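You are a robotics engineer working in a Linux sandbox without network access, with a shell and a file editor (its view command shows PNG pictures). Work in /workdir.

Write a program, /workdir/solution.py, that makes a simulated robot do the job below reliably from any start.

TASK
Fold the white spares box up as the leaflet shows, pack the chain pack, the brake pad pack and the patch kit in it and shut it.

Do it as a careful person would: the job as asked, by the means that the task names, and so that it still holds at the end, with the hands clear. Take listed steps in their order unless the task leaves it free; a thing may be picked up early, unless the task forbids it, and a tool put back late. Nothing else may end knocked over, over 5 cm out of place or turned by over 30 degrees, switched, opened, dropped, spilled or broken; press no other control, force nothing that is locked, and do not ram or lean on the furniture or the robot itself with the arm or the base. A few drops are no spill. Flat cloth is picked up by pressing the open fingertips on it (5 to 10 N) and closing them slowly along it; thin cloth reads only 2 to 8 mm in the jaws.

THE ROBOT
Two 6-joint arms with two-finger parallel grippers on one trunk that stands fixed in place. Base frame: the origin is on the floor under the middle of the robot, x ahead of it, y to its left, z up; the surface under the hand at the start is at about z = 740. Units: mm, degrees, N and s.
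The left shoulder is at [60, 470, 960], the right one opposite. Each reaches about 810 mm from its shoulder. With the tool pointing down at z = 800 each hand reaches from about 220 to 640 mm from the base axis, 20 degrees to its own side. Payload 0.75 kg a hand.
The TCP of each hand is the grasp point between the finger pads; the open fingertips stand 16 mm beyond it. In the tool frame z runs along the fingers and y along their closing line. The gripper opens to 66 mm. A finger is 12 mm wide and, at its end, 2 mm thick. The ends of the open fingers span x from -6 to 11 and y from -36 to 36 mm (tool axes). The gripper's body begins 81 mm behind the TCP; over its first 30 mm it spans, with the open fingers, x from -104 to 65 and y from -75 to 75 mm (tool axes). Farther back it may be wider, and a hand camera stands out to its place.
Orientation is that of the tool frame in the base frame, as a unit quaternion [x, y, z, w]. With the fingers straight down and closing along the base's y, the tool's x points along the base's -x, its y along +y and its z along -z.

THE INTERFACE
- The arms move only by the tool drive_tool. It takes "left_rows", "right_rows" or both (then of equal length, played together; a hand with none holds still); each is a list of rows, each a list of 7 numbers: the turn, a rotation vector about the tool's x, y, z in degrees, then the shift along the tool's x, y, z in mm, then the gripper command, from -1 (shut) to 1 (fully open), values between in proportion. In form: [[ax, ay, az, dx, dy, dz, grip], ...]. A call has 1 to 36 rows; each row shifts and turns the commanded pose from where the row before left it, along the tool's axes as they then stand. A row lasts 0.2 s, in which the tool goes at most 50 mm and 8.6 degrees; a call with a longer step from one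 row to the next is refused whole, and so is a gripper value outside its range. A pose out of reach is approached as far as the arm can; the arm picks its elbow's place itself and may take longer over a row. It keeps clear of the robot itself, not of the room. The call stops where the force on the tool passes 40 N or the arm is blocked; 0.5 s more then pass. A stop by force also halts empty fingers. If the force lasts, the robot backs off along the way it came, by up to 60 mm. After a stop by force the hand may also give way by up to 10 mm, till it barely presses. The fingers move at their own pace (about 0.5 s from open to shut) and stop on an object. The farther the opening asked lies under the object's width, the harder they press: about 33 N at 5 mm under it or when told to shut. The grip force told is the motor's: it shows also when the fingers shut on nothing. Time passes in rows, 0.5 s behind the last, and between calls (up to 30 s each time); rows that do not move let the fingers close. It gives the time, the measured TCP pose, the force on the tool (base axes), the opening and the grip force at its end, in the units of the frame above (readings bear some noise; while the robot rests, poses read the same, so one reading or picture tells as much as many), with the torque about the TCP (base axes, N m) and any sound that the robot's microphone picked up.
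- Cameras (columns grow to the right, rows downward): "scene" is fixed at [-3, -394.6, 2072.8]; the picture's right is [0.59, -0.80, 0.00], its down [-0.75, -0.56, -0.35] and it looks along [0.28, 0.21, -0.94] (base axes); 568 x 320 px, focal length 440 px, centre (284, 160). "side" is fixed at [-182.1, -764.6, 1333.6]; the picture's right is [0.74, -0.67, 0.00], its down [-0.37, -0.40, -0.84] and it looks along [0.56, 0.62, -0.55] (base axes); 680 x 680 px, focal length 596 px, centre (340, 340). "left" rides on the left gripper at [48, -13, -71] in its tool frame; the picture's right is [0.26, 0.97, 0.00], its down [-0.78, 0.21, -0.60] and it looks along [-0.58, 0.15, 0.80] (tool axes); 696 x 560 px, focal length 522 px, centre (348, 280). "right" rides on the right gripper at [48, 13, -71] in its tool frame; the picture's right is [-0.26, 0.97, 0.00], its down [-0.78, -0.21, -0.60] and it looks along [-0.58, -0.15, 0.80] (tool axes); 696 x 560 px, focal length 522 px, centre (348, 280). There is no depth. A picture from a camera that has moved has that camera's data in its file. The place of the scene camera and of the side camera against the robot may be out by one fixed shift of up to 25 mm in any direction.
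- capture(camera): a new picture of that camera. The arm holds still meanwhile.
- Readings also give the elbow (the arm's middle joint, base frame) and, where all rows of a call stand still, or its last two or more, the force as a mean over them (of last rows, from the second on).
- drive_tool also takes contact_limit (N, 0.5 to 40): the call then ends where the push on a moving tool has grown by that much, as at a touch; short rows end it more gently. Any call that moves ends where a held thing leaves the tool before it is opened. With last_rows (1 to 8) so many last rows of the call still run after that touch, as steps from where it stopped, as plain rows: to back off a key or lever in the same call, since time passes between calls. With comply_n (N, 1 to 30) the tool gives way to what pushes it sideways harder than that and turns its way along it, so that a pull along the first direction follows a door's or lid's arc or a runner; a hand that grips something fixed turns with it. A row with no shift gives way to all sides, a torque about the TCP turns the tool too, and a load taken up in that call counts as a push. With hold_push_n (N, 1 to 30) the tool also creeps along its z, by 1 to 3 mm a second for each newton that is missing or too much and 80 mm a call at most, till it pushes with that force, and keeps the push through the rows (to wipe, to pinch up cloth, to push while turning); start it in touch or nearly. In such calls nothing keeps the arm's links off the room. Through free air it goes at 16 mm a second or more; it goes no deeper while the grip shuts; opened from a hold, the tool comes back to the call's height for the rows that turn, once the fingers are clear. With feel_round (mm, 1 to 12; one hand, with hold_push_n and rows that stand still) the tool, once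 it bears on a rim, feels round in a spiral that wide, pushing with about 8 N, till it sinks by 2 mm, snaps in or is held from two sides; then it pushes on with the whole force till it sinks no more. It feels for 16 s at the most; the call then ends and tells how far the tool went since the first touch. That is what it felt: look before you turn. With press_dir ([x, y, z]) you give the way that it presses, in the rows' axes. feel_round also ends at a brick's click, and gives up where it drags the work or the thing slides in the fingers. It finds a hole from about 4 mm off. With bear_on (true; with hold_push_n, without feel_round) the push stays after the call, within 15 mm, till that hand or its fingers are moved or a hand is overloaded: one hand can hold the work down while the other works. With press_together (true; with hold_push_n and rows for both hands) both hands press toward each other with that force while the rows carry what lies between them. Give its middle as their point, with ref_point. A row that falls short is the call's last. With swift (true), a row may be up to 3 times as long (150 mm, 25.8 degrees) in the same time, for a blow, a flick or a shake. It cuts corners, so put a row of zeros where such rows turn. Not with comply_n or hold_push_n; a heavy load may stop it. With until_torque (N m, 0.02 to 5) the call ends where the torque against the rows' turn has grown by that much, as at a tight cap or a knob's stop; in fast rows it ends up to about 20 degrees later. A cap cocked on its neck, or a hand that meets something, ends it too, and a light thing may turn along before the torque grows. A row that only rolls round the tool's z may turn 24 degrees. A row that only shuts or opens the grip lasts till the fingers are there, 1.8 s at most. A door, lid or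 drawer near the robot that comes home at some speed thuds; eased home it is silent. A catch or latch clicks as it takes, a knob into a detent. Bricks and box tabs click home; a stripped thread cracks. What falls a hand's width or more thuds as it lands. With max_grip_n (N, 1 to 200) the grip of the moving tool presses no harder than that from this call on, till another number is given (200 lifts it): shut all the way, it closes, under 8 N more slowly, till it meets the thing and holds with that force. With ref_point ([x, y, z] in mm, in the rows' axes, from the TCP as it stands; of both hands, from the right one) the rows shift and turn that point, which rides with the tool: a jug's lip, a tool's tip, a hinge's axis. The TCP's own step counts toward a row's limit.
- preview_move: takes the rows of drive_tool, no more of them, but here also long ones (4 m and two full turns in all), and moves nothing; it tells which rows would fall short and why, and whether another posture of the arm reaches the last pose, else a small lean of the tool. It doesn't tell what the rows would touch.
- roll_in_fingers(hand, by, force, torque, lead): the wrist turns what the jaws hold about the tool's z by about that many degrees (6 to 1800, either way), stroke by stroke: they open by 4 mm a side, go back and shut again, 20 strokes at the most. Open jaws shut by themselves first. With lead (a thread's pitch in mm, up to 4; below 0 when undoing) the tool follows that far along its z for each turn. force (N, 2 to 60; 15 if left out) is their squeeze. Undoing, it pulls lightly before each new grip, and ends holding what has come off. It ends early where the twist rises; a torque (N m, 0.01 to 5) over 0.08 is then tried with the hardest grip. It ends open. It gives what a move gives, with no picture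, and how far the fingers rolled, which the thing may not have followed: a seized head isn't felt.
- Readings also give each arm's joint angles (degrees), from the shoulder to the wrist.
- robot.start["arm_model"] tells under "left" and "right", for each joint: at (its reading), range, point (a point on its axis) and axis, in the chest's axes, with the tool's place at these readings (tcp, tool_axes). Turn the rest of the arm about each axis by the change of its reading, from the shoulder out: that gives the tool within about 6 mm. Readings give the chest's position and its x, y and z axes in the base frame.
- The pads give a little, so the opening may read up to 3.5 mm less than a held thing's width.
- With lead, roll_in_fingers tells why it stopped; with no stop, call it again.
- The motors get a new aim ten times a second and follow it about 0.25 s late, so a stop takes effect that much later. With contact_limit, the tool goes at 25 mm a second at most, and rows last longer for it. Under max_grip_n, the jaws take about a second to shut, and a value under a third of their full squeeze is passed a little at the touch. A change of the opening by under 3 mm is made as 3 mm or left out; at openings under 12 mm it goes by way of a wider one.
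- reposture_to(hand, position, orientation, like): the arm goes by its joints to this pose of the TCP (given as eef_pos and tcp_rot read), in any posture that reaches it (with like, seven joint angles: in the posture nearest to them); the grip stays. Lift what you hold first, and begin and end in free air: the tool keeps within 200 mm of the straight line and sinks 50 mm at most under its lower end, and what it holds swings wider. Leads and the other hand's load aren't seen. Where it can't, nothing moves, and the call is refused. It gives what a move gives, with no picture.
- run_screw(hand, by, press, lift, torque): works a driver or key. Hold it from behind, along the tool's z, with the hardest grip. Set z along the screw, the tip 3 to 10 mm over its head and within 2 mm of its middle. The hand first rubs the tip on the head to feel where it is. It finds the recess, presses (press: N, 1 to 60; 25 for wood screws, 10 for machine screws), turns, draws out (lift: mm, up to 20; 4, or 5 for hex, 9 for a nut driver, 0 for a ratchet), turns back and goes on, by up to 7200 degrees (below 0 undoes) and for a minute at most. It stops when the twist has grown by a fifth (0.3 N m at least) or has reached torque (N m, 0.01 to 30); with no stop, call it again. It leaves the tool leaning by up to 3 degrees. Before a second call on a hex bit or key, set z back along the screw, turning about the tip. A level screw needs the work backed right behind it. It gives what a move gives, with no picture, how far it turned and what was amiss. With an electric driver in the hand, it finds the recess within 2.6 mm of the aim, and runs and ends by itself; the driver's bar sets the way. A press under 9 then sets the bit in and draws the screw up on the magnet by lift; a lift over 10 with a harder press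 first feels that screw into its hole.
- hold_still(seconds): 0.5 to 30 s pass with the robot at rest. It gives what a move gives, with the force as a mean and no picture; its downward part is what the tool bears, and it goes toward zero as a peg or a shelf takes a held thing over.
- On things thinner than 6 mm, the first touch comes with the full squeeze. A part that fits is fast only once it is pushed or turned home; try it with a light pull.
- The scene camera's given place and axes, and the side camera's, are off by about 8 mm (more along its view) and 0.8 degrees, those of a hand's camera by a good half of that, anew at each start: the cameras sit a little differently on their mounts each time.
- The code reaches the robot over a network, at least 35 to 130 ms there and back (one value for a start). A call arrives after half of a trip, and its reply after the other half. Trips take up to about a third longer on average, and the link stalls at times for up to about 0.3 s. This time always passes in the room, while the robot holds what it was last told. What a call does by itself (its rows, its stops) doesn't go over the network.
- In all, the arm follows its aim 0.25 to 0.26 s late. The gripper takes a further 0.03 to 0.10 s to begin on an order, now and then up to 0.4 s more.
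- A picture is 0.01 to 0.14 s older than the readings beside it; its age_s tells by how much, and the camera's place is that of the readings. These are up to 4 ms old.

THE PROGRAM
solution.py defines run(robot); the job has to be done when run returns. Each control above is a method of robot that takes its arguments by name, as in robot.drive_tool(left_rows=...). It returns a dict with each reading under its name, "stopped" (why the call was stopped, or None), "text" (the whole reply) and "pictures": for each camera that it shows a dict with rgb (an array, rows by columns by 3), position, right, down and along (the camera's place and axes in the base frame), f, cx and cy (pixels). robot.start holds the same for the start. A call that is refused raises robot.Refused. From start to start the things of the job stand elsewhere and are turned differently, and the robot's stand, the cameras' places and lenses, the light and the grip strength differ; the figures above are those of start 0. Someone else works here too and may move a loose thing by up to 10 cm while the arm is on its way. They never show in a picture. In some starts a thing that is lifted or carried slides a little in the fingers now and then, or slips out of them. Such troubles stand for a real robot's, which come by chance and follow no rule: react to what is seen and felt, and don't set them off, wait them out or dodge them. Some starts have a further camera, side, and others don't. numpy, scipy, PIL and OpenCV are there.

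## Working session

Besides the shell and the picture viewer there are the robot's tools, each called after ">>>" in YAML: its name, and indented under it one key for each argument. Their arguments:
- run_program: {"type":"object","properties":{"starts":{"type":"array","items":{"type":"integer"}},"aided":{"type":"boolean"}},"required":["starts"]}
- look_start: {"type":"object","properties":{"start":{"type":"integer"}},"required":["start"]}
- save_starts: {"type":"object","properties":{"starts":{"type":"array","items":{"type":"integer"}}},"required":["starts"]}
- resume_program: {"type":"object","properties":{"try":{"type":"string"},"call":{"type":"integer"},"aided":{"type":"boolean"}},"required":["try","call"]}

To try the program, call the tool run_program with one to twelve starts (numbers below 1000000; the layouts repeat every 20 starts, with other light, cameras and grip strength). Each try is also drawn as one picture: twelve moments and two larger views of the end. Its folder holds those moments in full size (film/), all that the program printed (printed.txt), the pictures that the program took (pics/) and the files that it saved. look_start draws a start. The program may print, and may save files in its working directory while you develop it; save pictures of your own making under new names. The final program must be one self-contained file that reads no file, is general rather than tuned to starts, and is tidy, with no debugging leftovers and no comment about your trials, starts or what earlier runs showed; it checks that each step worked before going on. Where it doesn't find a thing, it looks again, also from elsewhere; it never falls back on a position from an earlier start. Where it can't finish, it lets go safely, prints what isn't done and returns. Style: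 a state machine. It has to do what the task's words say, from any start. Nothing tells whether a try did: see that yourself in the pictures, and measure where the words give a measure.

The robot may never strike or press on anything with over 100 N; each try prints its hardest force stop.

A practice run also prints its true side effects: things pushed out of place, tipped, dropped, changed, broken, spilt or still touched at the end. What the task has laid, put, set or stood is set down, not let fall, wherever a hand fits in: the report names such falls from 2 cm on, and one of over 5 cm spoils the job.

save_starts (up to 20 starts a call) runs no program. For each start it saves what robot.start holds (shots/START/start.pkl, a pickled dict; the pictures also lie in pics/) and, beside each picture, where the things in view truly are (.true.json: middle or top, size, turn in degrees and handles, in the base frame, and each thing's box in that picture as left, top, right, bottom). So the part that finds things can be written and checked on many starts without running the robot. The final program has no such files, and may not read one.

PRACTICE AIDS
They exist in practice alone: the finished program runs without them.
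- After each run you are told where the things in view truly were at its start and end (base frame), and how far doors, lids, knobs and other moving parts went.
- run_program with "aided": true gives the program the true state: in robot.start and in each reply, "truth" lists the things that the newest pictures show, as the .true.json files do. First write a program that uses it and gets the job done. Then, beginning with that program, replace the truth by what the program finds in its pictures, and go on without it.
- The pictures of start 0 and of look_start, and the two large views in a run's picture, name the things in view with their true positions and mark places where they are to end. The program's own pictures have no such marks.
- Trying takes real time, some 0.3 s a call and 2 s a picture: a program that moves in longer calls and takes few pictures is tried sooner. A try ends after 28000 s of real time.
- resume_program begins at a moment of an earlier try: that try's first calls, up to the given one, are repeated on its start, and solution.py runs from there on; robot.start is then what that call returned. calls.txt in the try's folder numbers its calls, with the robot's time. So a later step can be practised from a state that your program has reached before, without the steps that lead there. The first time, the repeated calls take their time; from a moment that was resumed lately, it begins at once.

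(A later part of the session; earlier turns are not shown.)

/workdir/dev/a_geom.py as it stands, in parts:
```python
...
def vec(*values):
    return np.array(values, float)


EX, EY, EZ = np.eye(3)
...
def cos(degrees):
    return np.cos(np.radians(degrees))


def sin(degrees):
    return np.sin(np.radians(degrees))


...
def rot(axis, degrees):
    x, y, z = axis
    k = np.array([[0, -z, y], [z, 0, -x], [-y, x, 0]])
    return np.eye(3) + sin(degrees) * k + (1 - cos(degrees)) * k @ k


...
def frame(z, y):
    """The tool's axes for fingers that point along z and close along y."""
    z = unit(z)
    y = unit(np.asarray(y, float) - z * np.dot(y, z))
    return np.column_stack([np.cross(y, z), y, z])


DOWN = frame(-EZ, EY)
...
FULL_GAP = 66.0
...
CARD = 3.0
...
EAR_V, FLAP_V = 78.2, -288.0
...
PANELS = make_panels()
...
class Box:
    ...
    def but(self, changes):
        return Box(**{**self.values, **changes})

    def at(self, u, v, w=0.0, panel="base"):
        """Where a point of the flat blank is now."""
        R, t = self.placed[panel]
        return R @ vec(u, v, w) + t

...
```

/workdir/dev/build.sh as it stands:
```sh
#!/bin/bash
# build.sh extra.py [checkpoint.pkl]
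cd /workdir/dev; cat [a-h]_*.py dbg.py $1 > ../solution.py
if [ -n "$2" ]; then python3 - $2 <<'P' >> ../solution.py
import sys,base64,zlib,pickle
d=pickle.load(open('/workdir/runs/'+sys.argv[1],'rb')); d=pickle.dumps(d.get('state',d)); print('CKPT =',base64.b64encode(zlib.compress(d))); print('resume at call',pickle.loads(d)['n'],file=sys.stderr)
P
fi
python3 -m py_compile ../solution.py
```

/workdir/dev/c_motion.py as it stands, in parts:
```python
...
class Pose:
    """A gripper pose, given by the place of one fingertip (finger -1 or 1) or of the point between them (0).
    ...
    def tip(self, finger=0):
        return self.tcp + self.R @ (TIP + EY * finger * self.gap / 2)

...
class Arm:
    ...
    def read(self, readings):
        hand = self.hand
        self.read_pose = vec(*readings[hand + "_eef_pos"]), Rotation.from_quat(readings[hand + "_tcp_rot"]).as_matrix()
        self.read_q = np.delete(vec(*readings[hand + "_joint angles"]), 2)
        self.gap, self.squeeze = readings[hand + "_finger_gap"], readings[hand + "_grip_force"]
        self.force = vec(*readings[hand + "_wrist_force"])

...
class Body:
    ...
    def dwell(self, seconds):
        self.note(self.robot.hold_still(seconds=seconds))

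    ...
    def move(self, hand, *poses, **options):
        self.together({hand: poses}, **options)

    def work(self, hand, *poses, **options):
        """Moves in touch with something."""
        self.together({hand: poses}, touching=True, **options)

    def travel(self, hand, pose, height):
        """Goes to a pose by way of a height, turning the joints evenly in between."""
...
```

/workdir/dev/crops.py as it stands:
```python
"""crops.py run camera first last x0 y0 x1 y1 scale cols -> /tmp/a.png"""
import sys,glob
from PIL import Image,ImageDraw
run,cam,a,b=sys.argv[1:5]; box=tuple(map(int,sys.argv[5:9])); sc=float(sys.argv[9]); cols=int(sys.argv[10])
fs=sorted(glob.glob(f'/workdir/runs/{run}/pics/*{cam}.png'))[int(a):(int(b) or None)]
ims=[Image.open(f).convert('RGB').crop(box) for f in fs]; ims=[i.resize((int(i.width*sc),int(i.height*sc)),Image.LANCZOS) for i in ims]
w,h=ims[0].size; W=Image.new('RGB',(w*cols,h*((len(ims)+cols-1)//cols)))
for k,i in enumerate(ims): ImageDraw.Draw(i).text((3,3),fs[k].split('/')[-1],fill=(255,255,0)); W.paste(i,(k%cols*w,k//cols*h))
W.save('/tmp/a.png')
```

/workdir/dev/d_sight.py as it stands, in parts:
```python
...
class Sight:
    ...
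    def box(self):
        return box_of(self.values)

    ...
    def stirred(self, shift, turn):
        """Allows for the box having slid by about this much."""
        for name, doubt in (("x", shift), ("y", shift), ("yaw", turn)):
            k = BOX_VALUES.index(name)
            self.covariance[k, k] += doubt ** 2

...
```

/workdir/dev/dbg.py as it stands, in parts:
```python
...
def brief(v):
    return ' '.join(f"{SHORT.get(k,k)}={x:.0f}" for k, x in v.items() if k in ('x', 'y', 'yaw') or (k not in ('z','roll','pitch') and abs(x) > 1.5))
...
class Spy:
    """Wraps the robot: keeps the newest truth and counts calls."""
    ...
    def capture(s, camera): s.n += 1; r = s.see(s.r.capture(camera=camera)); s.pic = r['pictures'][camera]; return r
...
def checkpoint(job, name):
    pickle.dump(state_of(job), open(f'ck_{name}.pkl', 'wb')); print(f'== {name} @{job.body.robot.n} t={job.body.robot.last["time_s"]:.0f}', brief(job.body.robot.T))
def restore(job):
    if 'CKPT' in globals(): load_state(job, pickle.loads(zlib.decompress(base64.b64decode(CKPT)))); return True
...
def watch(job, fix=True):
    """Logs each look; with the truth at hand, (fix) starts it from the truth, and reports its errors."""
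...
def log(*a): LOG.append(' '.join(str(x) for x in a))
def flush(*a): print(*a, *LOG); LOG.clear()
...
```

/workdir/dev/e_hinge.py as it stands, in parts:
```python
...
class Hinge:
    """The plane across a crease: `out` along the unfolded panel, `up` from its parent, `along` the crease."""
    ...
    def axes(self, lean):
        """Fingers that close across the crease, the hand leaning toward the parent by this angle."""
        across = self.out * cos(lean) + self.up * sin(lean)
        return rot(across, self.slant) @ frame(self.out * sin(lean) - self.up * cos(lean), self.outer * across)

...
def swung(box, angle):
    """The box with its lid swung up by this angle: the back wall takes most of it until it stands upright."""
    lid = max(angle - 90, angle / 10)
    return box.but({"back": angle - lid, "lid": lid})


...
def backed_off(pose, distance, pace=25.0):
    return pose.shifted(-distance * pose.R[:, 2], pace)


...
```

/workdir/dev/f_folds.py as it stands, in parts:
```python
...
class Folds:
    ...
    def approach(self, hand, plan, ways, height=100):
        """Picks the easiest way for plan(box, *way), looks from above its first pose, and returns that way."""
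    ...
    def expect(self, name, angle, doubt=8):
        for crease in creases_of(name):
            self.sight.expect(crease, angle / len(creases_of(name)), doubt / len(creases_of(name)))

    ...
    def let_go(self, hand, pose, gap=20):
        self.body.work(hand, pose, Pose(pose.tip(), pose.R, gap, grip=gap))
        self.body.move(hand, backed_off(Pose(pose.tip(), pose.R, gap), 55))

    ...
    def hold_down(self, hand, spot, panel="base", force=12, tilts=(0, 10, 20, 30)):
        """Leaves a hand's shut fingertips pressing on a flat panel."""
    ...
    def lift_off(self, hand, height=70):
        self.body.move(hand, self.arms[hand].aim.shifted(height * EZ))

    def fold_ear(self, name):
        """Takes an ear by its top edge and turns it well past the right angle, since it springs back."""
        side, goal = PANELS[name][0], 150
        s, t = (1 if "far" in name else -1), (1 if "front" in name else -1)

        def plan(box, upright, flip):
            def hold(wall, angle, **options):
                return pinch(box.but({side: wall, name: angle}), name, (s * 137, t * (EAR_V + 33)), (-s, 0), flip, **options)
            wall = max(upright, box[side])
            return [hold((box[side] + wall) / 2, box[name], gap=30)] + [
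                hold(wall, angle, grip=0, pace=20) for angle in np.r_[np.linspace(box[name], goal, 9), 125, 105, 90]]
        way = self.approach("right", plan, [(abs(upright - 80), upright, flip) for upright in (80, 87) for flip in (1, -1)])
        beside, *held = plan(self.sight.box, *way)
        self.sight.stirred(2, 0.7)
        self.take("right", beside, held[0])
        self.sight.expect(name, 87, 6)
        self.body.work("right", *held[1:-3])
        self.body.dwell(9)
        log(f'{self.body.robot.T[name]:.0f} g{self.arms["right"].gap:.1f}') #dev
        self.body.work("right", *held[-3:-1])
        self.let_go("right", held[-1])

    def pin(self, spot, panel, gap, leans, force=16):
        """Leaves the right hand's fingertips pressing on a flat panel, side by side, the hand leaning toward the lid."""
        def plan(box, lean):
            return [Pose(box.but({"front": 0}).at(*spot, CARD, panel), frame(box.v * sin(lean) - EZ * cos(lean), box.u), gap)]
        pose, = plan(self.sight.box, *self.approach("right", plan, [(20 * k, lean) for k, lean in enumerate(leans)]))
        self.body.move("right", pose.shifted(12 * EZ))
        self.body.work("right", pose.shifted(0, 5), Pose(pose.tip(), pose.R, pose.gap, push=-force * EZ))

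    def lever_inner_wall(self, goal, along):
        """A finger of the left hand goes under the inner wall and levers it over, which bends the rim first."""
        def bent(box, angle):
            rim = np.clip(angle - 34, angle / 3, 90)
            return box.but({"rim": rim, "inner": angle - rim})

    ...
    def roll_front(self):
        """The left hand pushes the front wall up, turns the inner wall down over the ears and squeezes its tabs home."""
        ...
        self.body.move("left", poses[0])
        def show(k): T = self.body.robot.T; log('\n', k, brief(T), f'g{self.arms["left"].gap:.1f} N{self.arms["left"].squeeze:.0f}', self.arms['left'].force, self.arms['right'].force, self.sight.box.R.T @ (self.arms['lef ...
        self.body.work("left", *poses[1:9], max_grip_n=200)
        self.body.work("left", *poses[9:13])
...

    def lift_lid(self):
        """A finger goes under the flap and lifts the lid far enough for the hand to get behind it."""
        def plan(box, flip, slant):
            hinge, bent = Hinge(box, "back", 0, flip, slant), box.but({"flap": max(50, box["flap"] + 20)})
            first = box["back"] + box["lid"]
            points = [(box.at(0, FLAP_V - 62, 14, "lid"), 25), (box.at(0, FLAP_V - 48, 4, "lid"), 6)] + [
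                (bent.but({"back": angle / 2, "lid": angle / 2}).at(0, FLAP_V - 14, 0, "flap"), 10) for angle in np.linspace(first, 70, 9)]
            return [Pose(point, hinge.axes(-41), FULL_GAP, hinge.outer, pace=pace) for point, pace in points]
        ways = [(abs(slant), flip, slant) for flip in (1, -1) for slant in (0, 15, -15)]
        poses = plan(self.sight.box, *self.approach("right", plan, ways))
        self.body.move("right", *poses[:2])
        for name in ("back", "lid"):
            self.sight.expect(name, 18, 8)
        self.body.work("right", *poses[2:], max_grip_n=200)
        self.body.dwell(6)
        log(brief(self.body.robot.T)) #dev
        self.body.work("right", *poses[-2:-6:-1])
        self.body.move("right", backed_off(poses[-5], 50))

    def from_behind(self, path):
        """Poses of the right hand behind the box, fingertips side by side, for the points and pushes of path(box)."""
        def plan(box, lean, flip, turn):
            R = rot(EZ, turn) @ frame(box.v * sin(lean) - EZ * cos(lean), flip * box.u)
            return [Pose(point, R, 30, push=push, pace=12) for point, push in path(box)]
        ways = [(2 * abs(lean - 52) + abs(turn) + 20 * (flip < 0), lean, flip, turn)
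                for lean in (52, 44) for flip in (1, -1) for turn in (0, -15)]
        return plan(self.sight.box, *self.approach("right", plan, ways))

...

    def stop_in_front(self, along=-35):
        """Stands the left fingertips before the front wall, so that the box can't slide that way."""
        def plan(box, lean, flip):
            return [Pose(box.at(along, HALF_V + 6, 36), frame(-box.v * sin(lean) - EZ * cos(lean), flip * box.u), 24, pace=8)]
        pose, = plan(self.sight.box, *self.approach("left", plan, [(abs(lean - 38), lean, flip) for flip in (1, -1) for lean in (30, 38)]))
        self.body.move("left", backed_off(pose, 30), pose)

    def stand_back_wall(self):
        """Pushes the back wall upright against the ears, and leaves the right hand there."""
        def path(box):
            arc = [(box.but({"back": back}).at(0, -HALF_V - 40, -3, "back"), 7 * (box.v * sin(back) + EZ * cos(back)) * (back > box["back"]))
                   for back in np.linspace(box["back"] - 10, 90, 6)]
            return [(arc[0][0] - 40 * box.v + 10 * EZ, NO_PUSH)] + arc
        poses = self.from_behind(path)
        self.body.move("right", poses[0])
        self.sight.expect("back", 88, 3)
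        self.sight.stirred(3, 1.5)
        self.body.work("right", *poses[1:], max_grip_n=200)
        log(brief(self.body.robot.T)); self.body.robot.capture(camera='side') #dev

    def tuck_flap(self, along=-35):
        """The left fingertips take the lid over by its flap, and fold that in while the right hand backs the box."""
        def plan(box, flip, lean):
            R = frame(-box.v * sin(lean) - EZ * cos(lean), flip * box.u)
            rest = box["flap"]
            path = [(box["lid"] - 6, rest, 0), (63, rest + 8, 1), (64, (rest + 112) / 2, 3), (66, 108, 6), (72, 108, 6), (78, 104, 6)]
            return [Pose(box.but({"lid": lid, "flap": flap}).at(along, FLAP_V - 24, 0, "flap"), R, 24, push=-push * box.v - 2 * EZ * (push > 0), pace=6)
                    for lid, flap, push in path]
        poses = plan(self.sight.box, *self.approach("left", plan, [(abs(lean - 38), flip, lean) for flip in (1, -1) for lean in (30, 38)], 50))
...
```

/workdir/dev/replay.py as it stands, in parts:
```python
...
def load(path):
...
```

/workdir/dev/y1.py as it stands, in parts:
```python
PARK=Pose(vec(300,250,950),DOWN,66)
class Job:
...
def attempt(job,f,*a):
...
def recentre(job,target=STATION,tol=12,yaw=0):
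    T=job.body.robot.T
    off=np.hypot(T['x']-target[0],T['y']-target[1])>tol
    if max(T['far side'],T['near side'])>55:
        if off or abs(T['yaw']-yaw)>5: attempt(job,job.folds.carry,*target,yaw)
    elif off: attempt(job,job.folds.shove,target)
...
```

>>> resume_program:
  try: "054_start0"
  call: 345
  aided: true

```text
start 0: the program ran to its end; ended at 928 s after 13 calls; force stops 0; side effects: spares box lid is still touched; picture: runs/055_start0/film.png
truly, at the start (base frame, mm): white spares box middle [374.0, -262.0, 741.0], turned -176.0 degrees; chain pack middle [496.0, 101.0, 759.0], turned -104.0 degrees; white spares box inside top [374.0, -264.0, 743.0], turned -176.0 degrees; brake pad pack middle [411.0, 125.0, 758.0], turned -108.0 degrees; patch kit middle [329.0, 148.0, 758.0], turned -111.0 degrees; spares board middle [411.0, 125.0, 744.0], turned -106.0 degrees; white spares box front wall middle [367.0, -154.0, 741.0], turned to -0.0 degrees (shut 90.0, open 0.0); white spares box left side middle [497.0, -254.0, 741.0], turned to 0.0 degrees (shut 90.0, open 0.0); white spares box back wall middle [381.0, -370.0, 741.0], turned to -0.0 degrees (shut 90.0, open 0.0); white spares box right side middle [251.0, -271.0, 741.0], turned to 0.0 degrees (shut 90.0, open 0.0); white spares box wall top middle [365.0, -124.0, 741.0], turned to -0.0 degrees (shut 90.0, open 0.0); white spares box inner wall middle [363.0, -95.0, 741.0], turned to -0.0 degrees (shut 90.0, open 0.0); white spares box left front ear middle [489.0, -146.0, 741.0], turned to -0.0 degrees (shut 90.0, open 0.0); white spares box left back ear middle [504.0, -361.0, 741.0], turned to 0.0 degrees (shut 90.0, open 0.0); white spares box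 right front ear middle [244.0, -163.0, 741.0], turned to -0.0 degrees (shut 90.0, open 0.0); white spares box right back ear middle [259.0, -378.0, 741.0], turned to 0.0 degrees (shut 90.0, open 0.0)
truly, at the end (base frame, mm): white spares box middle [363.0, -109.0, 742.0], turned 176.0 degrees; chain pack middle [496.0, 101.0, 759.0], turned -104.0 degrees; white spares box inside top [363.0, -111.0, 743.0], turned 176.0 degrees; brake pad pack middle [411.0, 125.0, 758.0], turned -108.0 degrees; patch kit middle [329.0, 148.0, 758.0], turned -111.0 degrees; white spares box lid middle [351.0, -274.0, 829.0], turned to 42.2 degrees (shut 90.0, open 0.0); white spares box lid flap middle [349.0, -303.0, 919.0], turned to 40.7 degrees (shut 90.0, open 0.0); white spares box right lid wing middle [262.0, -252.0, 841.0], turned to 94.9 degrees (shut 90.0, open 0.0); white spares box wall top middle [368.0, -31.0, 795.0], turned to 87.9 degrees (shut 90.0, open 0.0); white spares box left lid wing middle [443.0, -264.0, 841.0], turned to 94.5 degrees (shut 90.0, open 0.0); white spares box inner wall middle [368.0, -35.0, 769.0], turned to 91.3 degrees (shut 90.0, open 0.0); white spares box front wall middle [368.0, -27.0, 768.0], turned to 89.5 degrees (shut 90.0, open 0.0); white spares box right side middle [266.0, -102.0, 768.0], turned to 89.0 degrees (shut 90.0, open 0.0); white spares box back wall middle [355.0, -215.0, 751.0], turned to 21.0 degrees (shut 90.0, open 0.0); white spares box right back ear middle [290.0, -183.0, 769.0], turned to 89.3 degrees (shut 90.0, open 0.0); white spares box left side middle [460.0, -116.0, 768.0], turned to 89.0 degrees (shut 90.0, open 0.0)
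truly, parts that move: white spares box front wall turns from 90 (shut) to 0 (open) degrees: -0 at the start, -0 to 89.5 on the way, 89.5 at the end; white spares box left side turns from 90 (shut) to 0 (open) degrees: 0 at the start, 0 to 90.1 on the way, 89 at the end; white spares box back wall turns from 90 (shut) to 0 (open) degrees: -0 at the start, -0 to 42.8 on the way, 21 at the end; white spares box right side turns from 90 (shut) to 0 (open) degrees: 0 at the start, 0 to 90.1 on the way, 89 at the end; white spares box wall top turns from 90 (shut) to 0 (open) degrees: -0 at the start, -0 to 87.9 on the way, 87.9 at the end; white spares box inner wall turns from 90 (shut) to 0 (open) degrees: -0 at the start, -0 to 91.3 on the way, 91.3 at the end; white spares box left front ear turns from 90 (shut) to 0 (open) degrees: -0 at the start, -0 to -0 on the way, -0 at the end; white spares box left back ear turns from 90 (shut) to 0 (open) degrees: 0 at the start, 0 to 109.5 on the way, 89.3 at the end
[51 52 1 0 ] x=351 y=-125 yaw=-3 front=90 FS=89 back=20 NS=90 rim=88 inner=91 FFE=90 FBE=81 NFE=90 NBE=82 lid=47 FW=94 NW=95 flap=49 
 x=351 y=-125 yaw=-3 front=90 FS=89 back=26 NS=89 rim=88 inner=91 FFE=90 FBE=86 NFE=90 NBE=86 lid=83 FW=94 NW=95 flap=49 
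 x=364 y=-110 yaw=-4 front=90 FS=89 back=43 NS=89 rim=88 inner=91 FFE=90 FBE=110 NFE=90 NBE=109 lid=75 FW=98 NW=98 flap=49
== raised @358 t=928 x=363 y=-109 yaw=-4 front=90 FS=89 back=21 NS=89 rim=88 inner=91 FFE=90 FBE=89 NFE=90 NBE=89 lid=42 FW=94 NW=95 flap=41
```

```bash
cd /workdir/dev; cp f_folds.py old_f_folds_c7.py.txt
python3 - <<'P'
s=open('f_folds.py').read()
a=s.index('    def from_behind(self'); b=s.index('    def stop_in_front')
s=s[:a]+'''    def swing_lid(self, goal, along=0):
        """The right fingertips, side by side, push the lid up from behind. Returns the poses passed."""
        def plan(box, lean, flip, turn):
            R = rot(EZ, turn) @ frame(box.v * sin(lean) - EZ * cos(lean), flip * box.u)
            arc = [swung(box, angle).at(along, FLAP_V + 35, 0, "lid") for angle in np.linspace(box["back"] + box["lid"] - 8, goal, 12)]
            return [Pose(arc[0] - 65 * box.v, R, 30)] + [Pose(point, R, 30, pace=14) for point in arc]
        ways = [(2 * abs(lean - 55) + abs(turn) + 20 * (flip < 0), lean, flip, turn)
                for lean in (55, 45) for flip in (1, -1) for turn in (0, -15)]
        poses = plan(self.sight.box, *self.approach("right", plan, ways))
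        self.body.move("right", poses[0])
        self.sight.expect("back", 89, 3)
        self.sight.expect("lid", goal - 89, 4)
        self.sight.stirred(4, 2)
        self.body.work("right", *poses[1:8], max_grip_n=200)
        log(brief(self.body.robot.T)) #dev
        self.body.work("right", *poses[8:])
        log('\\n', brief(self.body.robot.T)); self.body.robot.capture(camera='side') #dev
        return poses

    def raise_lid(self):
        """Holds the back wall upright for a while, so that it stays up."""
        poses = self.swing_lid(114)
        self.body.dwell(8)
        self.sight.expect("back", 52, 8)
        self.sight.expect("lid", 16, 8)
        self.body.work("right", *poses[-2:-9:-1])
        self.body.move("right", backed_off(poses[-8], 45))

'''+s[b:]
a=s.index('    def stand_back_wall'); b=s.index('    def tuck_flap')
s=s[:a]+s[b:]
# lift_lid along the ordinary arc
s=s.replace('''(bent.but({"back": angle / 2, "lid": angle / 2}).at(0, FLAP_V - 14, 0, "flap"), 10) for angle in np.linspace(first, 70, 9)]''','''(bent.but({"back": 0.75 * angle, "lid": angle / 4}).at(0, FLAP_V - 16, 0, "flap"), 10) for angle in np.linspace(first, 72, 9)]''')
s=s.replace('''        for name in ("back", "lid"):
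            self.sight.expect(name, 18, 8)
''','''        self.sight.expect("back", 28, 10)
        self.sight.expect("lid", 10, 8)
''')
s=s.replace('side, goal = PANELS[name][0], 150','side, goal = PANELS[name][0], 150 if "front" in name else 158')
# tidy roll_front
a=s.index('        def show(k): T = self.body.robot.T; log(\'\\n\', k, brief(T), f\'g{self.arms["left"].gap'); b=s.index('    def lift_lid')
s=s[:a]+'''        self.body.work("left", *poses[1:], max_grip_n=200)
        def show(k): T = self.body.robot.T; log(f"{k}:{T['front']:.0f},{T['rim']:.0f},{T['inner']:.0f}/g{arm.gap:.1f}", self.body.heard) #dev
        hinge, arm = Hinge(self.sight.box, "front", *way), self.arms["left"]
        show(0) #dev

        def astride(height, lean, gap, **options):
            return Pose(hinge.at(CARD / 2, height), hinge.axes(lean), gap, hinge.outer, **options)
        self.body.work("left", astride(8, -8, 36, pace=5), astride(4, -4, 40, pace=3, push=-3 * EZ), astride(4, -4, 40, pace=3))
        self.body.work("left", astride(6, -2, 30, pace=3), *[astride(6, -2, 24, grip=0, pace=3)] * 2)
        show(1) #dev
        for _ in range(6):
            if arm.gap < 9.5:
                break
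            for lean in (-18, -2):
                self.body.work("left", astride(8, lean, arm.gap, grip=0, pace=6))
            show(2) #dev
        for name in ("front", "rim", "inner"):
            self.sight.expect(name, 89, 2 if arm.gap < 9.5 else 25)
        self.let_go("left", astride(8, -2, 10, grip=0), 24)

'''+s[b:]
open('f_folds.py','w').write(s)
P
cat >> y0.py <<'P'
PARKS={'left':PARK,'right':Pose(vec(330,-440,900),DOWN,66)}
def park(job,h):
    if np.linalg.norm(job.arms[h].aim.tip()-PARKS[h].tip())>20: job.body.travel(h,PARKS[h],890)
def st_front(job):
    F=job.folds; T=job.body.robot.T
    park(job,'left')
    for k in range(5):
        if T['rim']+T['inner']<13: attempt(job,F.thumb_stroke,'inner')
    F.pin((0,115),'front',0,(25,18),20); F.lever_inner_wall(100,-42); F.lift_off('right'); flush(brief(T))
    F.pin((0,-28),'base',36,(26,18)); F.lever_inner_wall(156,0); F.lift_off('right'); flush(brief(T)); park(job,'left')
    for k in range(5):
        if T['front']<26: attempt(job,F.thumb_stroke,'front')
    checkpoint(job,'front')
    recentre(job,vec(345,-134),8,-3)
    F.pin((0,-28),'base',36,(26,18)); F.roll_front(); F.lift_off('right'); flush(); park(job,'left')
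    checkpoint(job,'rolled')
    return T['rim']>80
def st_flaps(job):
    F=job.folds; T=job.body.robot.T
    for name,place,yaw,up in (('far wing',vec(400,-140),-18,88),('near wing',vec(400,-140),6,88),('flap',vec(380,-140),0,0)):
        recentre(job,place,25,yaw)
        for k in range(9):
            if T[name]<36: attempt(job,F.thumb_stroke,name)
            elif T[name]<up: attempt(job,F.fold_over,name,160)
    recentre(job,vec(345,-125),10,-3); park(job,'right')
    checkpoint(job,'flaps')
    return min(T['far wing'],T['near wing'])>85
def st_raise(job):
    F=job.folds; T=job.body.robot.T
    F.hold_down('left',(0,20),tilts=(20,25)); F.lift_lid(); flush(brief(T)); checkpoint(job,'lifted')
    F.raise_lid(); F.lift_off('left',100); flush(); checkpoint(job,'raised')
    return T['back']>40
P
cat y0.py > y1.py; cat >> y1.py <<'P'
def run(robot):
    job=Job(Spy(robot)); watch(job); r=job.body.robot; F=job.folds
    restore(job); T=r.T
    try:
        if job.arms['left'].aim.tip()[2]>760: F.hold_down('left',(0,170),'inner')
        for n in ('far back ear','near back ear'): attempt(job,F.fold_ear,n)
        F.lift_off('left'); checkpoint(job,'ears')
        st_front(job) and st_flaps(job) and st_raise(job)
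    finally: flush()
P
grep -n "hold_down" x*.py y2.py | head -5; ./build.sh y1.py 040_start0/ck_ears.pkl
```

```text
resume at call 159
```

>>> resume_program:
  try: "040_start0"
  call: 159
  aided: true

```text
start 0: the program ran to its end; ended at 976 s after 213 calls; force stops 0; side effects: none; picture: runs/056_start0/film.png
truly, at the start (base frame, mm): white spares box middle [374.0, -262.0, 741.0], turned -176.0 degrees; chain pack middle [496.0, 101.0, 759.0], turned -104.0 degrees; white spares box inside top [374.0, -264.0, 743.0], turned -176.0 degrees; brake pad pack middle [411.0, 125.0, 758.0], turned -108.0 degrees; patch kit middle [329.0, 148.0, 758.0], turned -111.0 degrees; spares board middle [411.0, 125.0, 744.0], turned -106.0 degrees; white spares box front wall middle [367.0, -154.0, 741.0], turned to -0.0 degrees (shut 90.0, open 0.0); white spares box left side middle [497.0, -254.0, 741.0], turned to 0.0 degrees (shut 90.0, open 0.0); white spares box back wall middle [381.0, -370.0, 741.0], turned to -0.0 degrees (shut 90.0, open 0.0); white spares box right side middle [251.0, -271.0, 741.0], turned to 0.0 degrees (shut 90.0, open 0.0); white spares box wall top middle [365.0, -124.0, 741.0], turned to -0.0 degrees (shut 90.0, open 0.0); white spares box inner wall middle [363.0, -95.0, 741.0], turned to -0.0 degrees (shut 90.0, open 0.0); white spares box left front ear middle [489.0, -146.0, 741.0], turned to -0.0 degrees (shut 90.0, open 0.0); white spares box left back ear middle [504.0, -361.0, 741.0], turned to 0.0 degrees (shut 90.0, open 0.0); white spares box right front ear middle [244.0, -163.0, 741.0], turned to -0.0 degrees (shut 90.0, open 0.0); white spares box right back ear middle [259.0, -378.0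, 741.0], turned to 0.0 degrees (shut 90.0, open 0.0)
truly, at the end (base frame, mm): white spares box middle [359.0, -108.0, 741.0], turned 179.0 degrees; chain pack middle [496.0, 101.0, 759.0], turned -104.0 degrees; white spares box inside top [359.0, -110.0, 743.0], turned 179.0 degrees; brake pad pack middle [411.0, 125.0, 758.0], turned -108.0 degrees; patch kit middle [329.0, 148.0, 758.0], turned -111.0 degrees; white spares box lid flap middle [356.0, -329.0, 909.0], turned to 47.4 degrees (shut 90.0, open 0.0); white spares box wall top middle [360.0, -30.0, 795.0], turned to 84.1 degrees (shut 90.0, open 0.0); white spares box inner wall middle [360.0, -34.0, 769.0], turned to 95.1 degrees (shut 90.0, open 0.0); white spares box lid middle [357.0, -284.0, 827.0], turned to 22.3 degrees (shut 90.0, open 0.0); white spares box front wall middle [360.0, -27.0, 768.0], turned to 89.5 degrees (shut 90.0, open 0.0); white spares box right side middle [263.0, -107.0, 768.0], turned to 89.6 degrees (shut 90.0, open 0.0); white spares box left side middle [456.0, -110.0, 768.0], turned to 89.8 degrees (shut 90.0, open 0.0); white spares box right lid wing middle [266.0, -269.0, 842.0], turned to 94.7 degrees (shut 90.0, open 0.0); white spares box right back ear middle [291.0, -187.0, 768.0], turned to 87.9 degrees (shut 90.0, open 0.0); white spares box left back ear middle [425.0, -186.0, 768.0], turned to 93.8 degrees (shut 90.0, open 0.0); white spares box back wall middle [358.0, -213.0, 754.0], turned to 29.1 degrees (shut 90.0, open 0.0)
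truly, parts that move: white spares box front wall turns from 90 (shut) to 0 (open) degrees: -0 at the start, -2.5 to 90 on the way, 89.5 at the end; white spares box left side turns from 90 (shut) to 0 (open) degrees: 0 at the start, 0 to 141.3 on the way, 89.8 at the end; white spares box back wall turns from 90 (shut) to 0 (open) degrees: -0 at the start, -0.7 to 63.3 on the way, 29.1 at the end; white spares box right side turns from 90 (shut) to 0 (open) degrees: 0 at the start, 0 to 140.2 on the way, 89.6 at the end; white spares box wall top turns from 90 (shut) to 0 (open) degrees: -0 at the start, -0.1 to 123.3 on the way, 84.1 at the end; white spares box inner wall turns from 90 (shut) to 0 (open) degrees: -0 at the start, -0 to 108.5 on the way, 95.1 at the end; white spares box left front ear turns from 90 (shut) to 0 (open) degrees: -0 at the start, -10.8 to 150 on the way, 89.6 at the end; white spares box left back ear turns from 90 (shut) to 0 (open) degrees: 0 at the start, -11 to 158.1 on the way, 93.8 at the end
NFE=86 NBE=87 [13 1 0 -1 0 ] g1.8
[20 26 ] <241r NOFIT > [113 -20 1 -10 ] 0:90,98,52/g28.7  1:89,90,72/g23.1  2:89,72,102/g13.6  2:90,84,97/g8.0 heard: click, click
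== rolled @257 t=658 x=343 y=-143 yaw=-3 front=90 FS=90 NS=90 rim=84 inner=95 FFE=90 FBE=94 NFE=90 NBE=87
carry 400.0 -> x=388 y=-140 yaw=-15 front=90 FS=90 NS=90 rim=84 inner=95 FFE=90 FBE=94 NFE=90 NBE=87 [10 1 0 -1 0 ] g1.8
thumb far wing -> 2.4 [111 17 -1 0 ] F31 -0:g?56 0/g55/N10/A-10/F20 2/g42/N0/A-10/F12
thumb far wing -> 21.7 [114 17 -1 0 ] F27 2:g?57 2/g56/N10/A-11/F21 (slip) 22/g42/N0/A-8/F4
thumb far wing -> 50.1 [114 17 -1 0 ] F24 22:g?59 22/g57/N9/A-17/F27 100/g33/N0/A-17/F18
fold_ far wing -> 82.5 [104 17 -1 0 ] a35 pk150 139/g22/N2/A-34/F6
fold_ far wing -> 93.5 [116 17 -1 0 ] a50 pk160 156/g28/N1/A-50/F4
carry 400.0 -> x=397 y=-139 yaw=3 front=90 FS=90 NS=90 rim=84 inner=95 FFE=90 FBE=94 NFE=90 NBE=87 FW=94 [14 1 0 1 0 ] <299r NOFIT > g1.8
thumb near wing -> 24.9 [41 -17 -1 0 ] F28 -0:g?56 0/g56/N9/A-11/F27 56/g47/N6/A-8/F21
thumb near wing -> 50.3 [44 -17 -1 0 ] F26 24:g?59 25/g57/N10/A-19/F27 98/g37/N0/A-19/F22
fold_ near wing -> 86.1 [35 -17 -1 0 ] a35 pk150 145/g21/N0/A-33/F13
fold_ near wing -> 94.8 [36 -17 -1 0 ] a50 pk160 158/g28/N0/A-49/F12
thumb flap -> 24.4 [53 0 -1 0 ] F25 0:g?57 0/g56/N10/A-11/F28 54/g46/N6/A-4/F21
thumb flap -> 47.3 [53 0 -1 0 ] F32 24:g?60 25/g56/N10/A-15/F26 94/g38/N5/A-13/F14
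carry 345.0 -> x=354 y=-124 yaw=-3 front=90 FS=90 NS=90 rim=84 inner=95 FFE=90 FBE=94 NFE=90 NBE=87 FW=93 NW=95 flap=47 [11 -1 0 -1 0 ] <345r NOFIT > g1.8
== flaps @350 t=917 x=354 y=-125 yaw=-3 front=90 FS=90 NS=90 rim=84 inner=95 FFE=90 FBE=94 NFE=90 NBE=87 FW=93 NW=95 flap=47
x=354 y=-124 yaw=-3 front=90 FS=90 back=23 NS=90 rim=84 inner=95 FFE=90 FBE=94 NFE=90 NBE=88 lid=2 FW=93 NW=95 flap=47 [4 20 0 ] <352l NOFIT > [45 -1 0 ] x=354 y=-124 yaw=-3 front=90 FS=90 back=58 NS=90 rim=84 inner=95 FFE=90 FBE=94 NFE=90 NBE=87 lid=13 FW=93 NW=95 flap=59
== lifted @362 t=950 x=354 y=-124 yaw=-3 front=90 FS=90 back=23 NS=90 rim=84 inner=95 FFE=90 FBE=94 NFE=90 NBE=88 lid=2 FW=93 NW=95 flap=47
[37 55 1 0 ] x=361 y=-109 yaw=-1 front=90 FS=90 back=23 NS=90 rim=84 inner=95 FFE=90 FBE=94 NFE=90 NBE=88 lid=38 FW=93 NW=95 flap=47 
 x=361 y=-109 yaw=-1 front=90 FS=90 back=63 NS=90 rim=84 inner=95 FFE=90 FBE=94 NFE=90 NBE=88 lid=49 FW=93 NW=95 flap=47
== raised @372 t=976 x=359 y=-108 yaw=-1 front=90 FS=90 back=29 NS=90 rim=84 inner=95 FFE=90 FBE=94 NFE=90 NBE=88 lid=22 FW=93 NW=95 flap=47
```

```bash
cd /workdir/dev
python3 - <<'P'
s=open('f_folds.py').read()
a=s.index('    def lift_lid(self'); b=s.index('    def swing_lid')
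s=s[:a]+'''    def raise_lid(self):
        """A finger goes under the flap and swings the lid up, until the back wall has stood upright for a while."""
        def plan(box, flip, slant):
            hinge, bent = Hinge(box, "back", 0, flip, slant), box.but({"flap": max(50, box["flap"] + 20)})
            arc = [swung(bent, angle).at(0, FLAP_V - 17, 0, "flap") for angle in np.linspace(box["back"] + box["lid"], 116, 14)]
            points = [(box.at(0, FLAP_V - 62, 14, "lid"), 25), (box.at(0, FLAP_V - 48, 4, "lid"), 6)] + [(point, 11) for point in arc]
            return [Pose(point, hinge.axes(-41), FULL_GAP, hinge.outer, pace=pace) for point, pace in points]
        ways = [(abs(slant), flip, slant) for flip in (1, -1) for slant in (0, 15, -15)]
        poses = plan(self.sight.box, *self.approach("right", plan, ways))
        self.body.move("right", *poses[:2])
        self.sight.expect("back", 50, 8)
        self.sight.expect("lid", 13, 8)
        self.sight.stirred(4, 2)
        self.body.work("right", *poses[2:], max_grip_n=200)
        self.body.dwell(10)
        log(brief(self.body.robot.T)); self.body.robot.capture(camera='side') #dev
        self.body.work("right", *poses[-2:-10:-1])
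        self.body.move("right", backed_off(poses[-9], 50))

'''+s[b:]
a=s.index('    def raise_lid(self):\n        """Holds'); b=s.index('    def stop_in_front')
s=s[:a]+s[b:]
open('f_folds.py','w').write(s)
s=open('e_hinge.py').read()
s=s.replace("lid = max(angle - 90, angle / 10)","lid = max(angle - 90, angle / 5.5)")
open('e_hinge.py','w').write(s)
s=open('y0.py').read()
s=s.replace("F.lift_lid(); flush(brief(T)); checkpoint(job,'lifted')\n    F.raise_lid()","F.raise_lid()")
open('y0.py','w').write(s)
P
cat y0.py > y1.py; cat >> y1.py <<'P'
def run(robot):
    job=Job(Spy(robot)); watch(job); r=job.body.robot; F=job.folds
    restore(job); T=r.T
    try:
        if not st_raise(job): return
        F.stop_in_front(); F.swing_lid(148,45); flush()
        checkpoint(job,'lowered')
        if T['back']>80 and T['lid']>45: F.tuck_flap()
    finally: flush()
P
./build.sh y1.py 056_start0/ck_flaps.pkl
```

```text
resume at call 350
```

>>> resume_program:
  try: "056_start0"
  call: 350
  aided: true

```text
start 0: the program ran to its end; ended at 958 s after 14 calls; force stops 0; side effects: none; picture: runs/057_start0/film.png
truly, at the start (base frame, mm): white spares box middle [374.0, -262.0, 741.0], turned -176.0 degrees; chain pack middle [496.0, 101.0, 759.0], turned -104.0 degrees; white spares box inside top [374.0, -264.0, 743.0], turned -176.0 degrees; brake pad pack middle [411.0, 125.0, 758.0], turned -108.0 degrees; patch kit middle [329.0, 148.0, 758.0], turned -111.0 degrees; spares board middle [411.0, 125.0, 744.0], turned -106.0 degrees; white spares box front wall middle [367.0, -154.0, 741.0], turned to -0.0 degrees (shut 90.0, open 0.0); white spares box left side middle [497.0, -254.0, 741.0], turned to 0.0 degrees (shut 90.0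, open 0.0); white spares box back wall middle [381.0, -370.0, 741.0], turned to -0.0 degrees (shut 90.0, open 0.0); white spares box right side middle [251.0, -271.0, 741.0], turned to 0.0 degrees (shut 90.0, open 0.0); white spares box wall top middle [365.0, -124.0, 741.0], turned to -0.0 degrees (shut 90.0, open 0.0); white spares box inner wall middle [363.0, -95.0, 741.0], turned to -0.0 degrees (shut 90.0, open 0.0); white spares box left front ear middle [489.0, -146.0, 741.0], turned to -0.0 degrees (shut 90.0, open 0.0); white spares box left back ear middle [504.0, -361.0, 741.0], turned to 0.0 degrees (shut 90.0, open 0.0); white spares box right front ear middle [244.0, -163.0, 741.0], turned to -0.0 degrees (shut 90.0, open 0.0); white spares box right back ear middle [259.0, -378.0, 741.0], turned to 0.0 degrees (shut 90.0, open 0.0)
truly, at the end (base frame, mm): white spares box middle [352.0, -121.0, 741.0], turned 177.0 degrees; chain pack middle [496.0, 101.0, 759.0], turned -104.0 degrees; white spares box inside top [352.0, -122.0, 743.0], turned 177.0 degrees; brake pad pack middle [411.0, 125.0, 758.0], turned -108.0 degrees; patch kit middle [329.0, 148.0, 758.0], turned -111.0 degrees; white spares box lid flap middle [341.0, -365.0, 891.0], turned to 47.5 degrees (shut 90.0, open 0.0); white spares box wall top middle [355.0, -42.0, 795.0], turned to 84.1 degrees (shut 90.0, open 0.0); white spares box inner wall middle [355.0, -46.0, 769.0], turned to 95.1 degrees (shut 90.0, open 0.0); white spares box front wall middle [355.0, -39.0, 768.0], turned to 89.5 degrees (shut 90.0, open 0.0); white spares box left front ear middle [422.0, -45.0, 768.0], turned to 89.6 degrees (shut 90.0, open 0.0); white spares box left side middle [448.0, -125.0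, 768.0], turned to 89.8 degrees (shut 90.0, open 0.0); white spares box right side middle [255.0, -116.0, 768.0], turned to 89.7 degrees (shut 90.0, open 0.0); white spares box left back ear middle [416.0, -200.0, 768.0], turned to 93.9 degrees (shut 90.0, open 0.0); white spares box right back ear middle [281.0, -196.0, 768.0], turned to 90.0 degrees (shut 90.0, open 0.0); white spares box back wall middle [347.0, -224.0, 757.0], turned to 35.1 degrees (shut 90.0, open 0.0); white spares box lid middle [343.0, -305.0, 821.0], turned to 4.2 degrees (shut 90.0, open 0.0)
truly, parts that move: white spares box front wall turns from 90 (shut) to 0 (open) degrees: -0 at the start, -0.2 to 90 on the way, 89.5 at the end; white spares box left side turns from 90 (shut) to 0 (open) degrees: 0 at the start, 0 to 90.3 on the way, 89.8 at the end; white spares box back wall turns from 90 (shut) to 0 (open) degrees: -0 at the start, -0.7 to 90.5 on the way, 35.1 at the end; white spares box right side turns from 90 (shut) to 0 (open) degrees: 0 at the start, 0 to 90.2 on the way, 89.7 at the end; white spares box wall top turns from 90 (shut) to 0 (open) degrees: -0 at the start, -0.1 to 123.3 on the way, 84.1 at the end; white spares box inner wall turns from 90 (shut) to 0 (open) degrees: -0 at the start, -0 to 108.5 on the way, 95.1 at the end; white spares box left front ear turns from 90 (shut) to 0 (open) degrees: -0 at the start, -0 to 91.4 on the way, 89.6 at the end; white spares box left back ear turns from 90 (shut) to 0 (open) degrees: 0 at the start, 0 to 158.1 on the way, 93.9 at the end
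[4 20 0 ] <352l NOFIT > [57 -1 0 ] x=354 y=-124 yaw=-3 front=90 FS=90 back=90 NS=90 rim=84 inner=95 FFE=90 FBE=94 NFE=90 NBE=90 FW=93 NW=95 flap=81
== raised @364 t=958 x=352 y=-121 yaw=-3 front=90 FS=90 back=35 NS=90 rim=84 inner=95 FFE=90 FBE=94 NFE=90 NBE=90 lid=5 FW=93 NW=95 flap=48
```

```bash
cd /workdir/dev; python3 - <<'P'
s=open('f_folds.py').read()
s=s.replace('''at(along, FLAP_V + 35, 0, "lid") for angle in np.linspace(box["back"] + box["lid"] - 8, goal, 12)]''','''at(along, FLAP_V + 22, 0, "lid") for angle in np.linspace(box["back"] + box["lid"] - 8, goal, 14)]''')
s=s.replace('''self.sight.expect("back", 50, 8)
        self.sight.expect("lid", 13, 8)''','''self.sight.expect("back", 36, 8)
        self.sight.expect("lid", 5, 6)''')
s=s.replace('max(50, box["flap"] + 20)','max(50, box["flap"] + 14)')
open('f_folds.py','w').write(s)
P
cat y0.py > y1.py; cat >> y1.py <<'P'
def run(robot):
    job=Job(Spy(robot)); watch(job); r=job.body.robot; F=job.folds
    restore(job); T=r.T; r.capture(camera='scene')
    try:
        F.stop_in_front(); F.swing_lid(148,45); r.capture(camera='scene'); flush()
        checkpoint(job,'lowered')
        if T['back']>80 and T['lid']>45: F.tuck_flap()
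    finally: flush()
P
./build.sh y1.py 057_start0/ck_raised.pkl
```

```text
resume at call 364
```

>>> resume_program:
  try: "057_start0"
  call: 364
  aided: true

```text
start 0: the program ran to its end; ended at 1011 s after 33 calls; force stops 0; side effects: spares box lid is still touched; picture: runs/058_start0/film.png
truly, at the start (base frame, mm): white spares box middle [374.0, -262.0, 741.0], turned -176.0 degrees; chain pack middle [496.0, 101.0, 759.0], turned -104.0 degrees; white spares box inside top [374.0, -264.0, 743.0], turned -176.0 degrees; brake pad pack middle [411.0, 125.0, 758.0], turned -108.0 degrees; patch kit middle [329.0, 148.0, 758.0], turned -111.0 degrees; spares board middle [411.0, 125.0, 744.0], turned -106.0 degrees; white spares box front wall middle [367.0, -154.0, 741.0], turned to -0.0 degrees (shut 90.0, open 0.0); white spares box left side middle [497.0, -254.0, 741.0], turned to 0.0 degrees (shut 90.0, open 0.0); white spares box back wall middle [381.0, -370.0, 741.0], turned to -0.0 degrees (shut 90.0, open 0.0); white spares box right side middle [251.0, -271.0, 741.0], turned to 0.0 degrees (shut 90.0, open 0.0); white spares box wall top middle [365.0, -124.0, 741.0], turned to -0.0 degrees (shut 90.0, open 0.0); white spares box inner wall middle [363.0, -95.0, 741.0], turned to -0.0 degrees (shut 90.0, open 0.0); white spares box left front ear middle [489.0, -146.0, 741.0], turned to -0.0 degrees (shut 90.0, open 0.0); white spares box left back ear middle [504.0, -361.0, 741.0], turned to 0.0 degrees (shut 90.0, open 0.0); white spares box right front ear middle [244.0, -163.0, 741.0], turned to -0.0 degrees (shut 90.0, open 0.0); white spares box right back ear middle [259.0, -378.0, 741.0], turned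 to 0.0 degrees (shut 90.0, open 0.0)
truly, at the end (base frame, mm): white spares box middle [339.0, -60.0, 742.0], turned -152.0 degrees; chain pack middle [496.0, 101.0, 759.0], turned -104.0 degrees; white spares box inside top [340.0, -62.0, 743.0], turned -152.0 degrees; brake pad pack middle [411.0, 125.0, 758.0], turned -108.0 degrees; patch kit middle [329.0, 148.0, 758.0], turned -111.0 degrees; white spares box lid middle [406.0, -184.0, 855.0], turned to 21.3 degrees (shut 90.0, open 0.0); white spares box lid flap middle [422.0, -212.0, 948.0], turned to -2.9 degrees (shut 90.0, open 0.0); white spares box right lid wing middle [318.0, -211.0, 864.0], turned to 94.6 degrees (shut 90.0, open 0.0); white spares box wall top middle [302.0, 9.0, 795.0], turned to 84.3 degrees (shut 90.0, open 0.0); white spares box left lid wing middle [477.0, -124.0, 864.0], turned to 93.3 degrees (shut 90.0, open 0.0); white spares box inner wall middle [304.0, 5.0, 769.0], turned to 94.9 degrees (shut 90.0, open 0.0); white spares box right side middle [254.0, -107.0, 768.0], turned to 89.6 degrees (shut 90.0, open 0.0); white spares box back wall middle [386.0, -147.0, 762.0], turned to 50.0 degrees (shut 90.0, open 0.0); white spares box right back ear middle [317.0, -160.0, 768.0], turned to 93.1 degrees (shut 90.0, open 0.0); white spares box left side middle [424.0, -14.0, 768.0], turned to 89.8 degrees (shut 90.0, open 0.0); white spares box left back ear middle [435.0, -95.0, 768.0], turned to 93.9 degrees (shut 90.0, open 0.0)
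truly, parts that move: white spares box front wall turns from 90 (shut) to 0 (open) degrees: -0 at the start, -0 to 90.4 on the way, 89.5 at the end; white spares box left side turns from 90 (shut) to 0 (open) degrees: 0 at the start, 0 to 89.8 on the way, 89.8 at the end; white spares box back wall turns from 90 (shut) to 0 (open) degrees: -0 at the start, -0 to 90.6 on the way, 50 at the end; white spares box right side turns from 90 (shut) to 0 (open) degrees: 0 at the start, 0 to 89.7 on the way, 89.6 at the end; white spares box wall top turns from 90 (shut) to 0 (open) degrees: -0 at the start, -0 to 84.3 on the way, 84.3 at the end; white spares box inner wall turns from 90 (shut) to 0 (open) degrees: -0 at the start, -0 to 95.1 on the way, 94.9 at the end; white spares box left front ear turns from 90 (shut) to 0 (open) degrees: -0 at the start, -0 to -0 on the way, -0 at the end; white spares box left back ear turns from 90 (shut) to 0 (open) degrees: 0 at the start, 0 to 93.9 on the way, 93.9 at the end
[15 38 1 ] [42 55 1 0 ] <370r NOFIT > x=353 y=-123 yaw=-0 front=90 FS=90 back=76 NS=90 rim=84 inner=95 FFE=90 FBE=94 NFE=90 NBE=90 lid=8 FW=93 NW=95 flap=48 
 x=383 y=-115 yaw=26 tilt=7 front=90 FS=90 back=91 NS=90 rim=84 inner=95 FFE=90 FBE=94 NFE=90 NBE=90 lid=50 FW=93 NW=95 flap=-31
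== lowered @375 t=978 x=384 y=-114 yaw=26 tilt=5 front=90 FS=90 back=91 NS=90 rim=84 inner=95 FFE=90 FBE=94 NFE=90 NBE=90 lid=51 FW=93 NW=95 flap=-25
[18 1 38 ] 
 1 x=369 y=-86 yaw=32 front=90 FS=90 back=89 NS=90 rim=84 inner=95 FFE=90 FBE=94 NFE=90 NBE=93 lid=46 FW=93 NW=95 flap=-6 [ 0.1 -0.4  2. ] [-2.  -2.6  2.4]  
 2 x=341 y=-61 yaw=29 front=90 FS=90 back=49 NS=90 rim=84 inner=95 FFE=90 FBE=94 NFE=90 NBE=93 lid=21 FW=93 NW=95 flap=-3 [-0.4  0.2  0.7] [ 2.9  0.1 -2.1]  
 3 x=341 y=-61 yaw=29 front=90 FS=90 back=49 NS=90 rim=84 inner=95 FFE=90 FBE=94 NFE=90 NBE=93 lid=21 FW=93 NW=95 flap=-3 [-3.   4.7  1.4] [ 1.2 -0.3 -0.6]  
 4 x=340 y=-61 yaw=29 front=90 FS=90 back=49 NS=90 rim=84 inner=95 FFE=90 FBE=94 NFE=90 NBE=93 lid=21 FW=93 NW=95 flap=-3 [-0.4 -1.5  2.2] [ 2.6  0.1 -1.4]  
 5 x=340 y=-61 yaw=29 front=90 FS=90 back=49 NS=90 rim=84 inner=95 FFE=90 FBE=94 NFE=90 NBE=93 lid=21 FW=93 NW=95 flap=-3 [-0.9  0.3 -2.2] [ 2.1  0.6 -1.7]  
 6 x=340 y=-61 yaw=29 front=90 FS=90 back=49 NS=90 rim=84 inner=95 FFE=90 FBE=94 NFE=90 NBE=93 lid=21 FW=93 NW=95 flap=-3 [-0.4 -1.   1.7] [ 1.5 -0.2 -1.8]  
 7 x=339 y=-60 yaw=29 front=90 FS=90 back=50 NS=90 rim=84 inner=95 FFE=90 FBE=94 NFE=90 NBE=93 lid=21 FW=93 NW=95 flap=-3 [ 0.  -1.8 -2.2] [ 1.1  0.5 -3.1]
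```

```bash
cd /workdir; ls runs/058_start0/pics | tail -16; python3 dev/crops.py 058_start0 side -7 -5 130 60 520 450 1.4 2
```

```text
431_left.json
431_left.png
434_side.json
434_side.png
437_side.json
437_side.png
439_side.json
439_side.png
441_side.json
441_side.png
443_side.json
443_side.png
447_side.json
447_side.png
451_side.json
451_side.png
```

View /tmp/a.png

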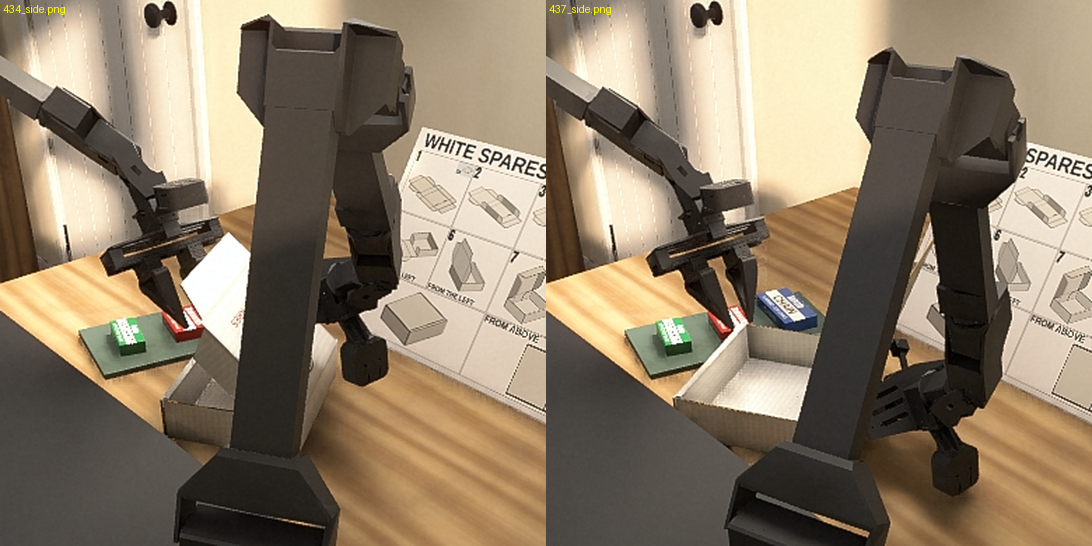

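```bash
cd /workdir
python3 - <<'P'
import pickle,numpy as np
from PIL import Image
ims=[]
for k in range(20):
    s=pickle.load(open(f'shots/{k}/start.pkl','rb')); ims.append(Image.fromarray(s['pictures']['left']['rgb']).resize((278,224),Image.LANCZOS))
W=Image.new('RGB',(278*5,224*4))
for k,i in enumerate(ims): W.paste(i,(k%5*278,k//5*224))
W.save('/tmp/a.png')
P
ls shots/0 shots/0/pics; python3 -c "
import json,glob
for t in json.load(open(glob.glob('/workdir/shots/0/pics/*scene.true.json')[0])):
    if 'white' not in t['name']: print(t)"
```

```text
shots/0:
pics
start.pkl

shots/0/pics:
000_left.json
000_left.png
000_left.true.json
000_right.json
000_right.png
000_right.true.json
000_scene.json
000_scene.png
000_scene.true.json
000_side.json
000_side.png
000_side.true.jsonTraceback (most recent call last):
  File "<string>", line 4, in <module>
    if 'white' not in t['name']: print(t)
                      ~^^^^^^^^
TypeError: string indices must be integers, not 'str'
```

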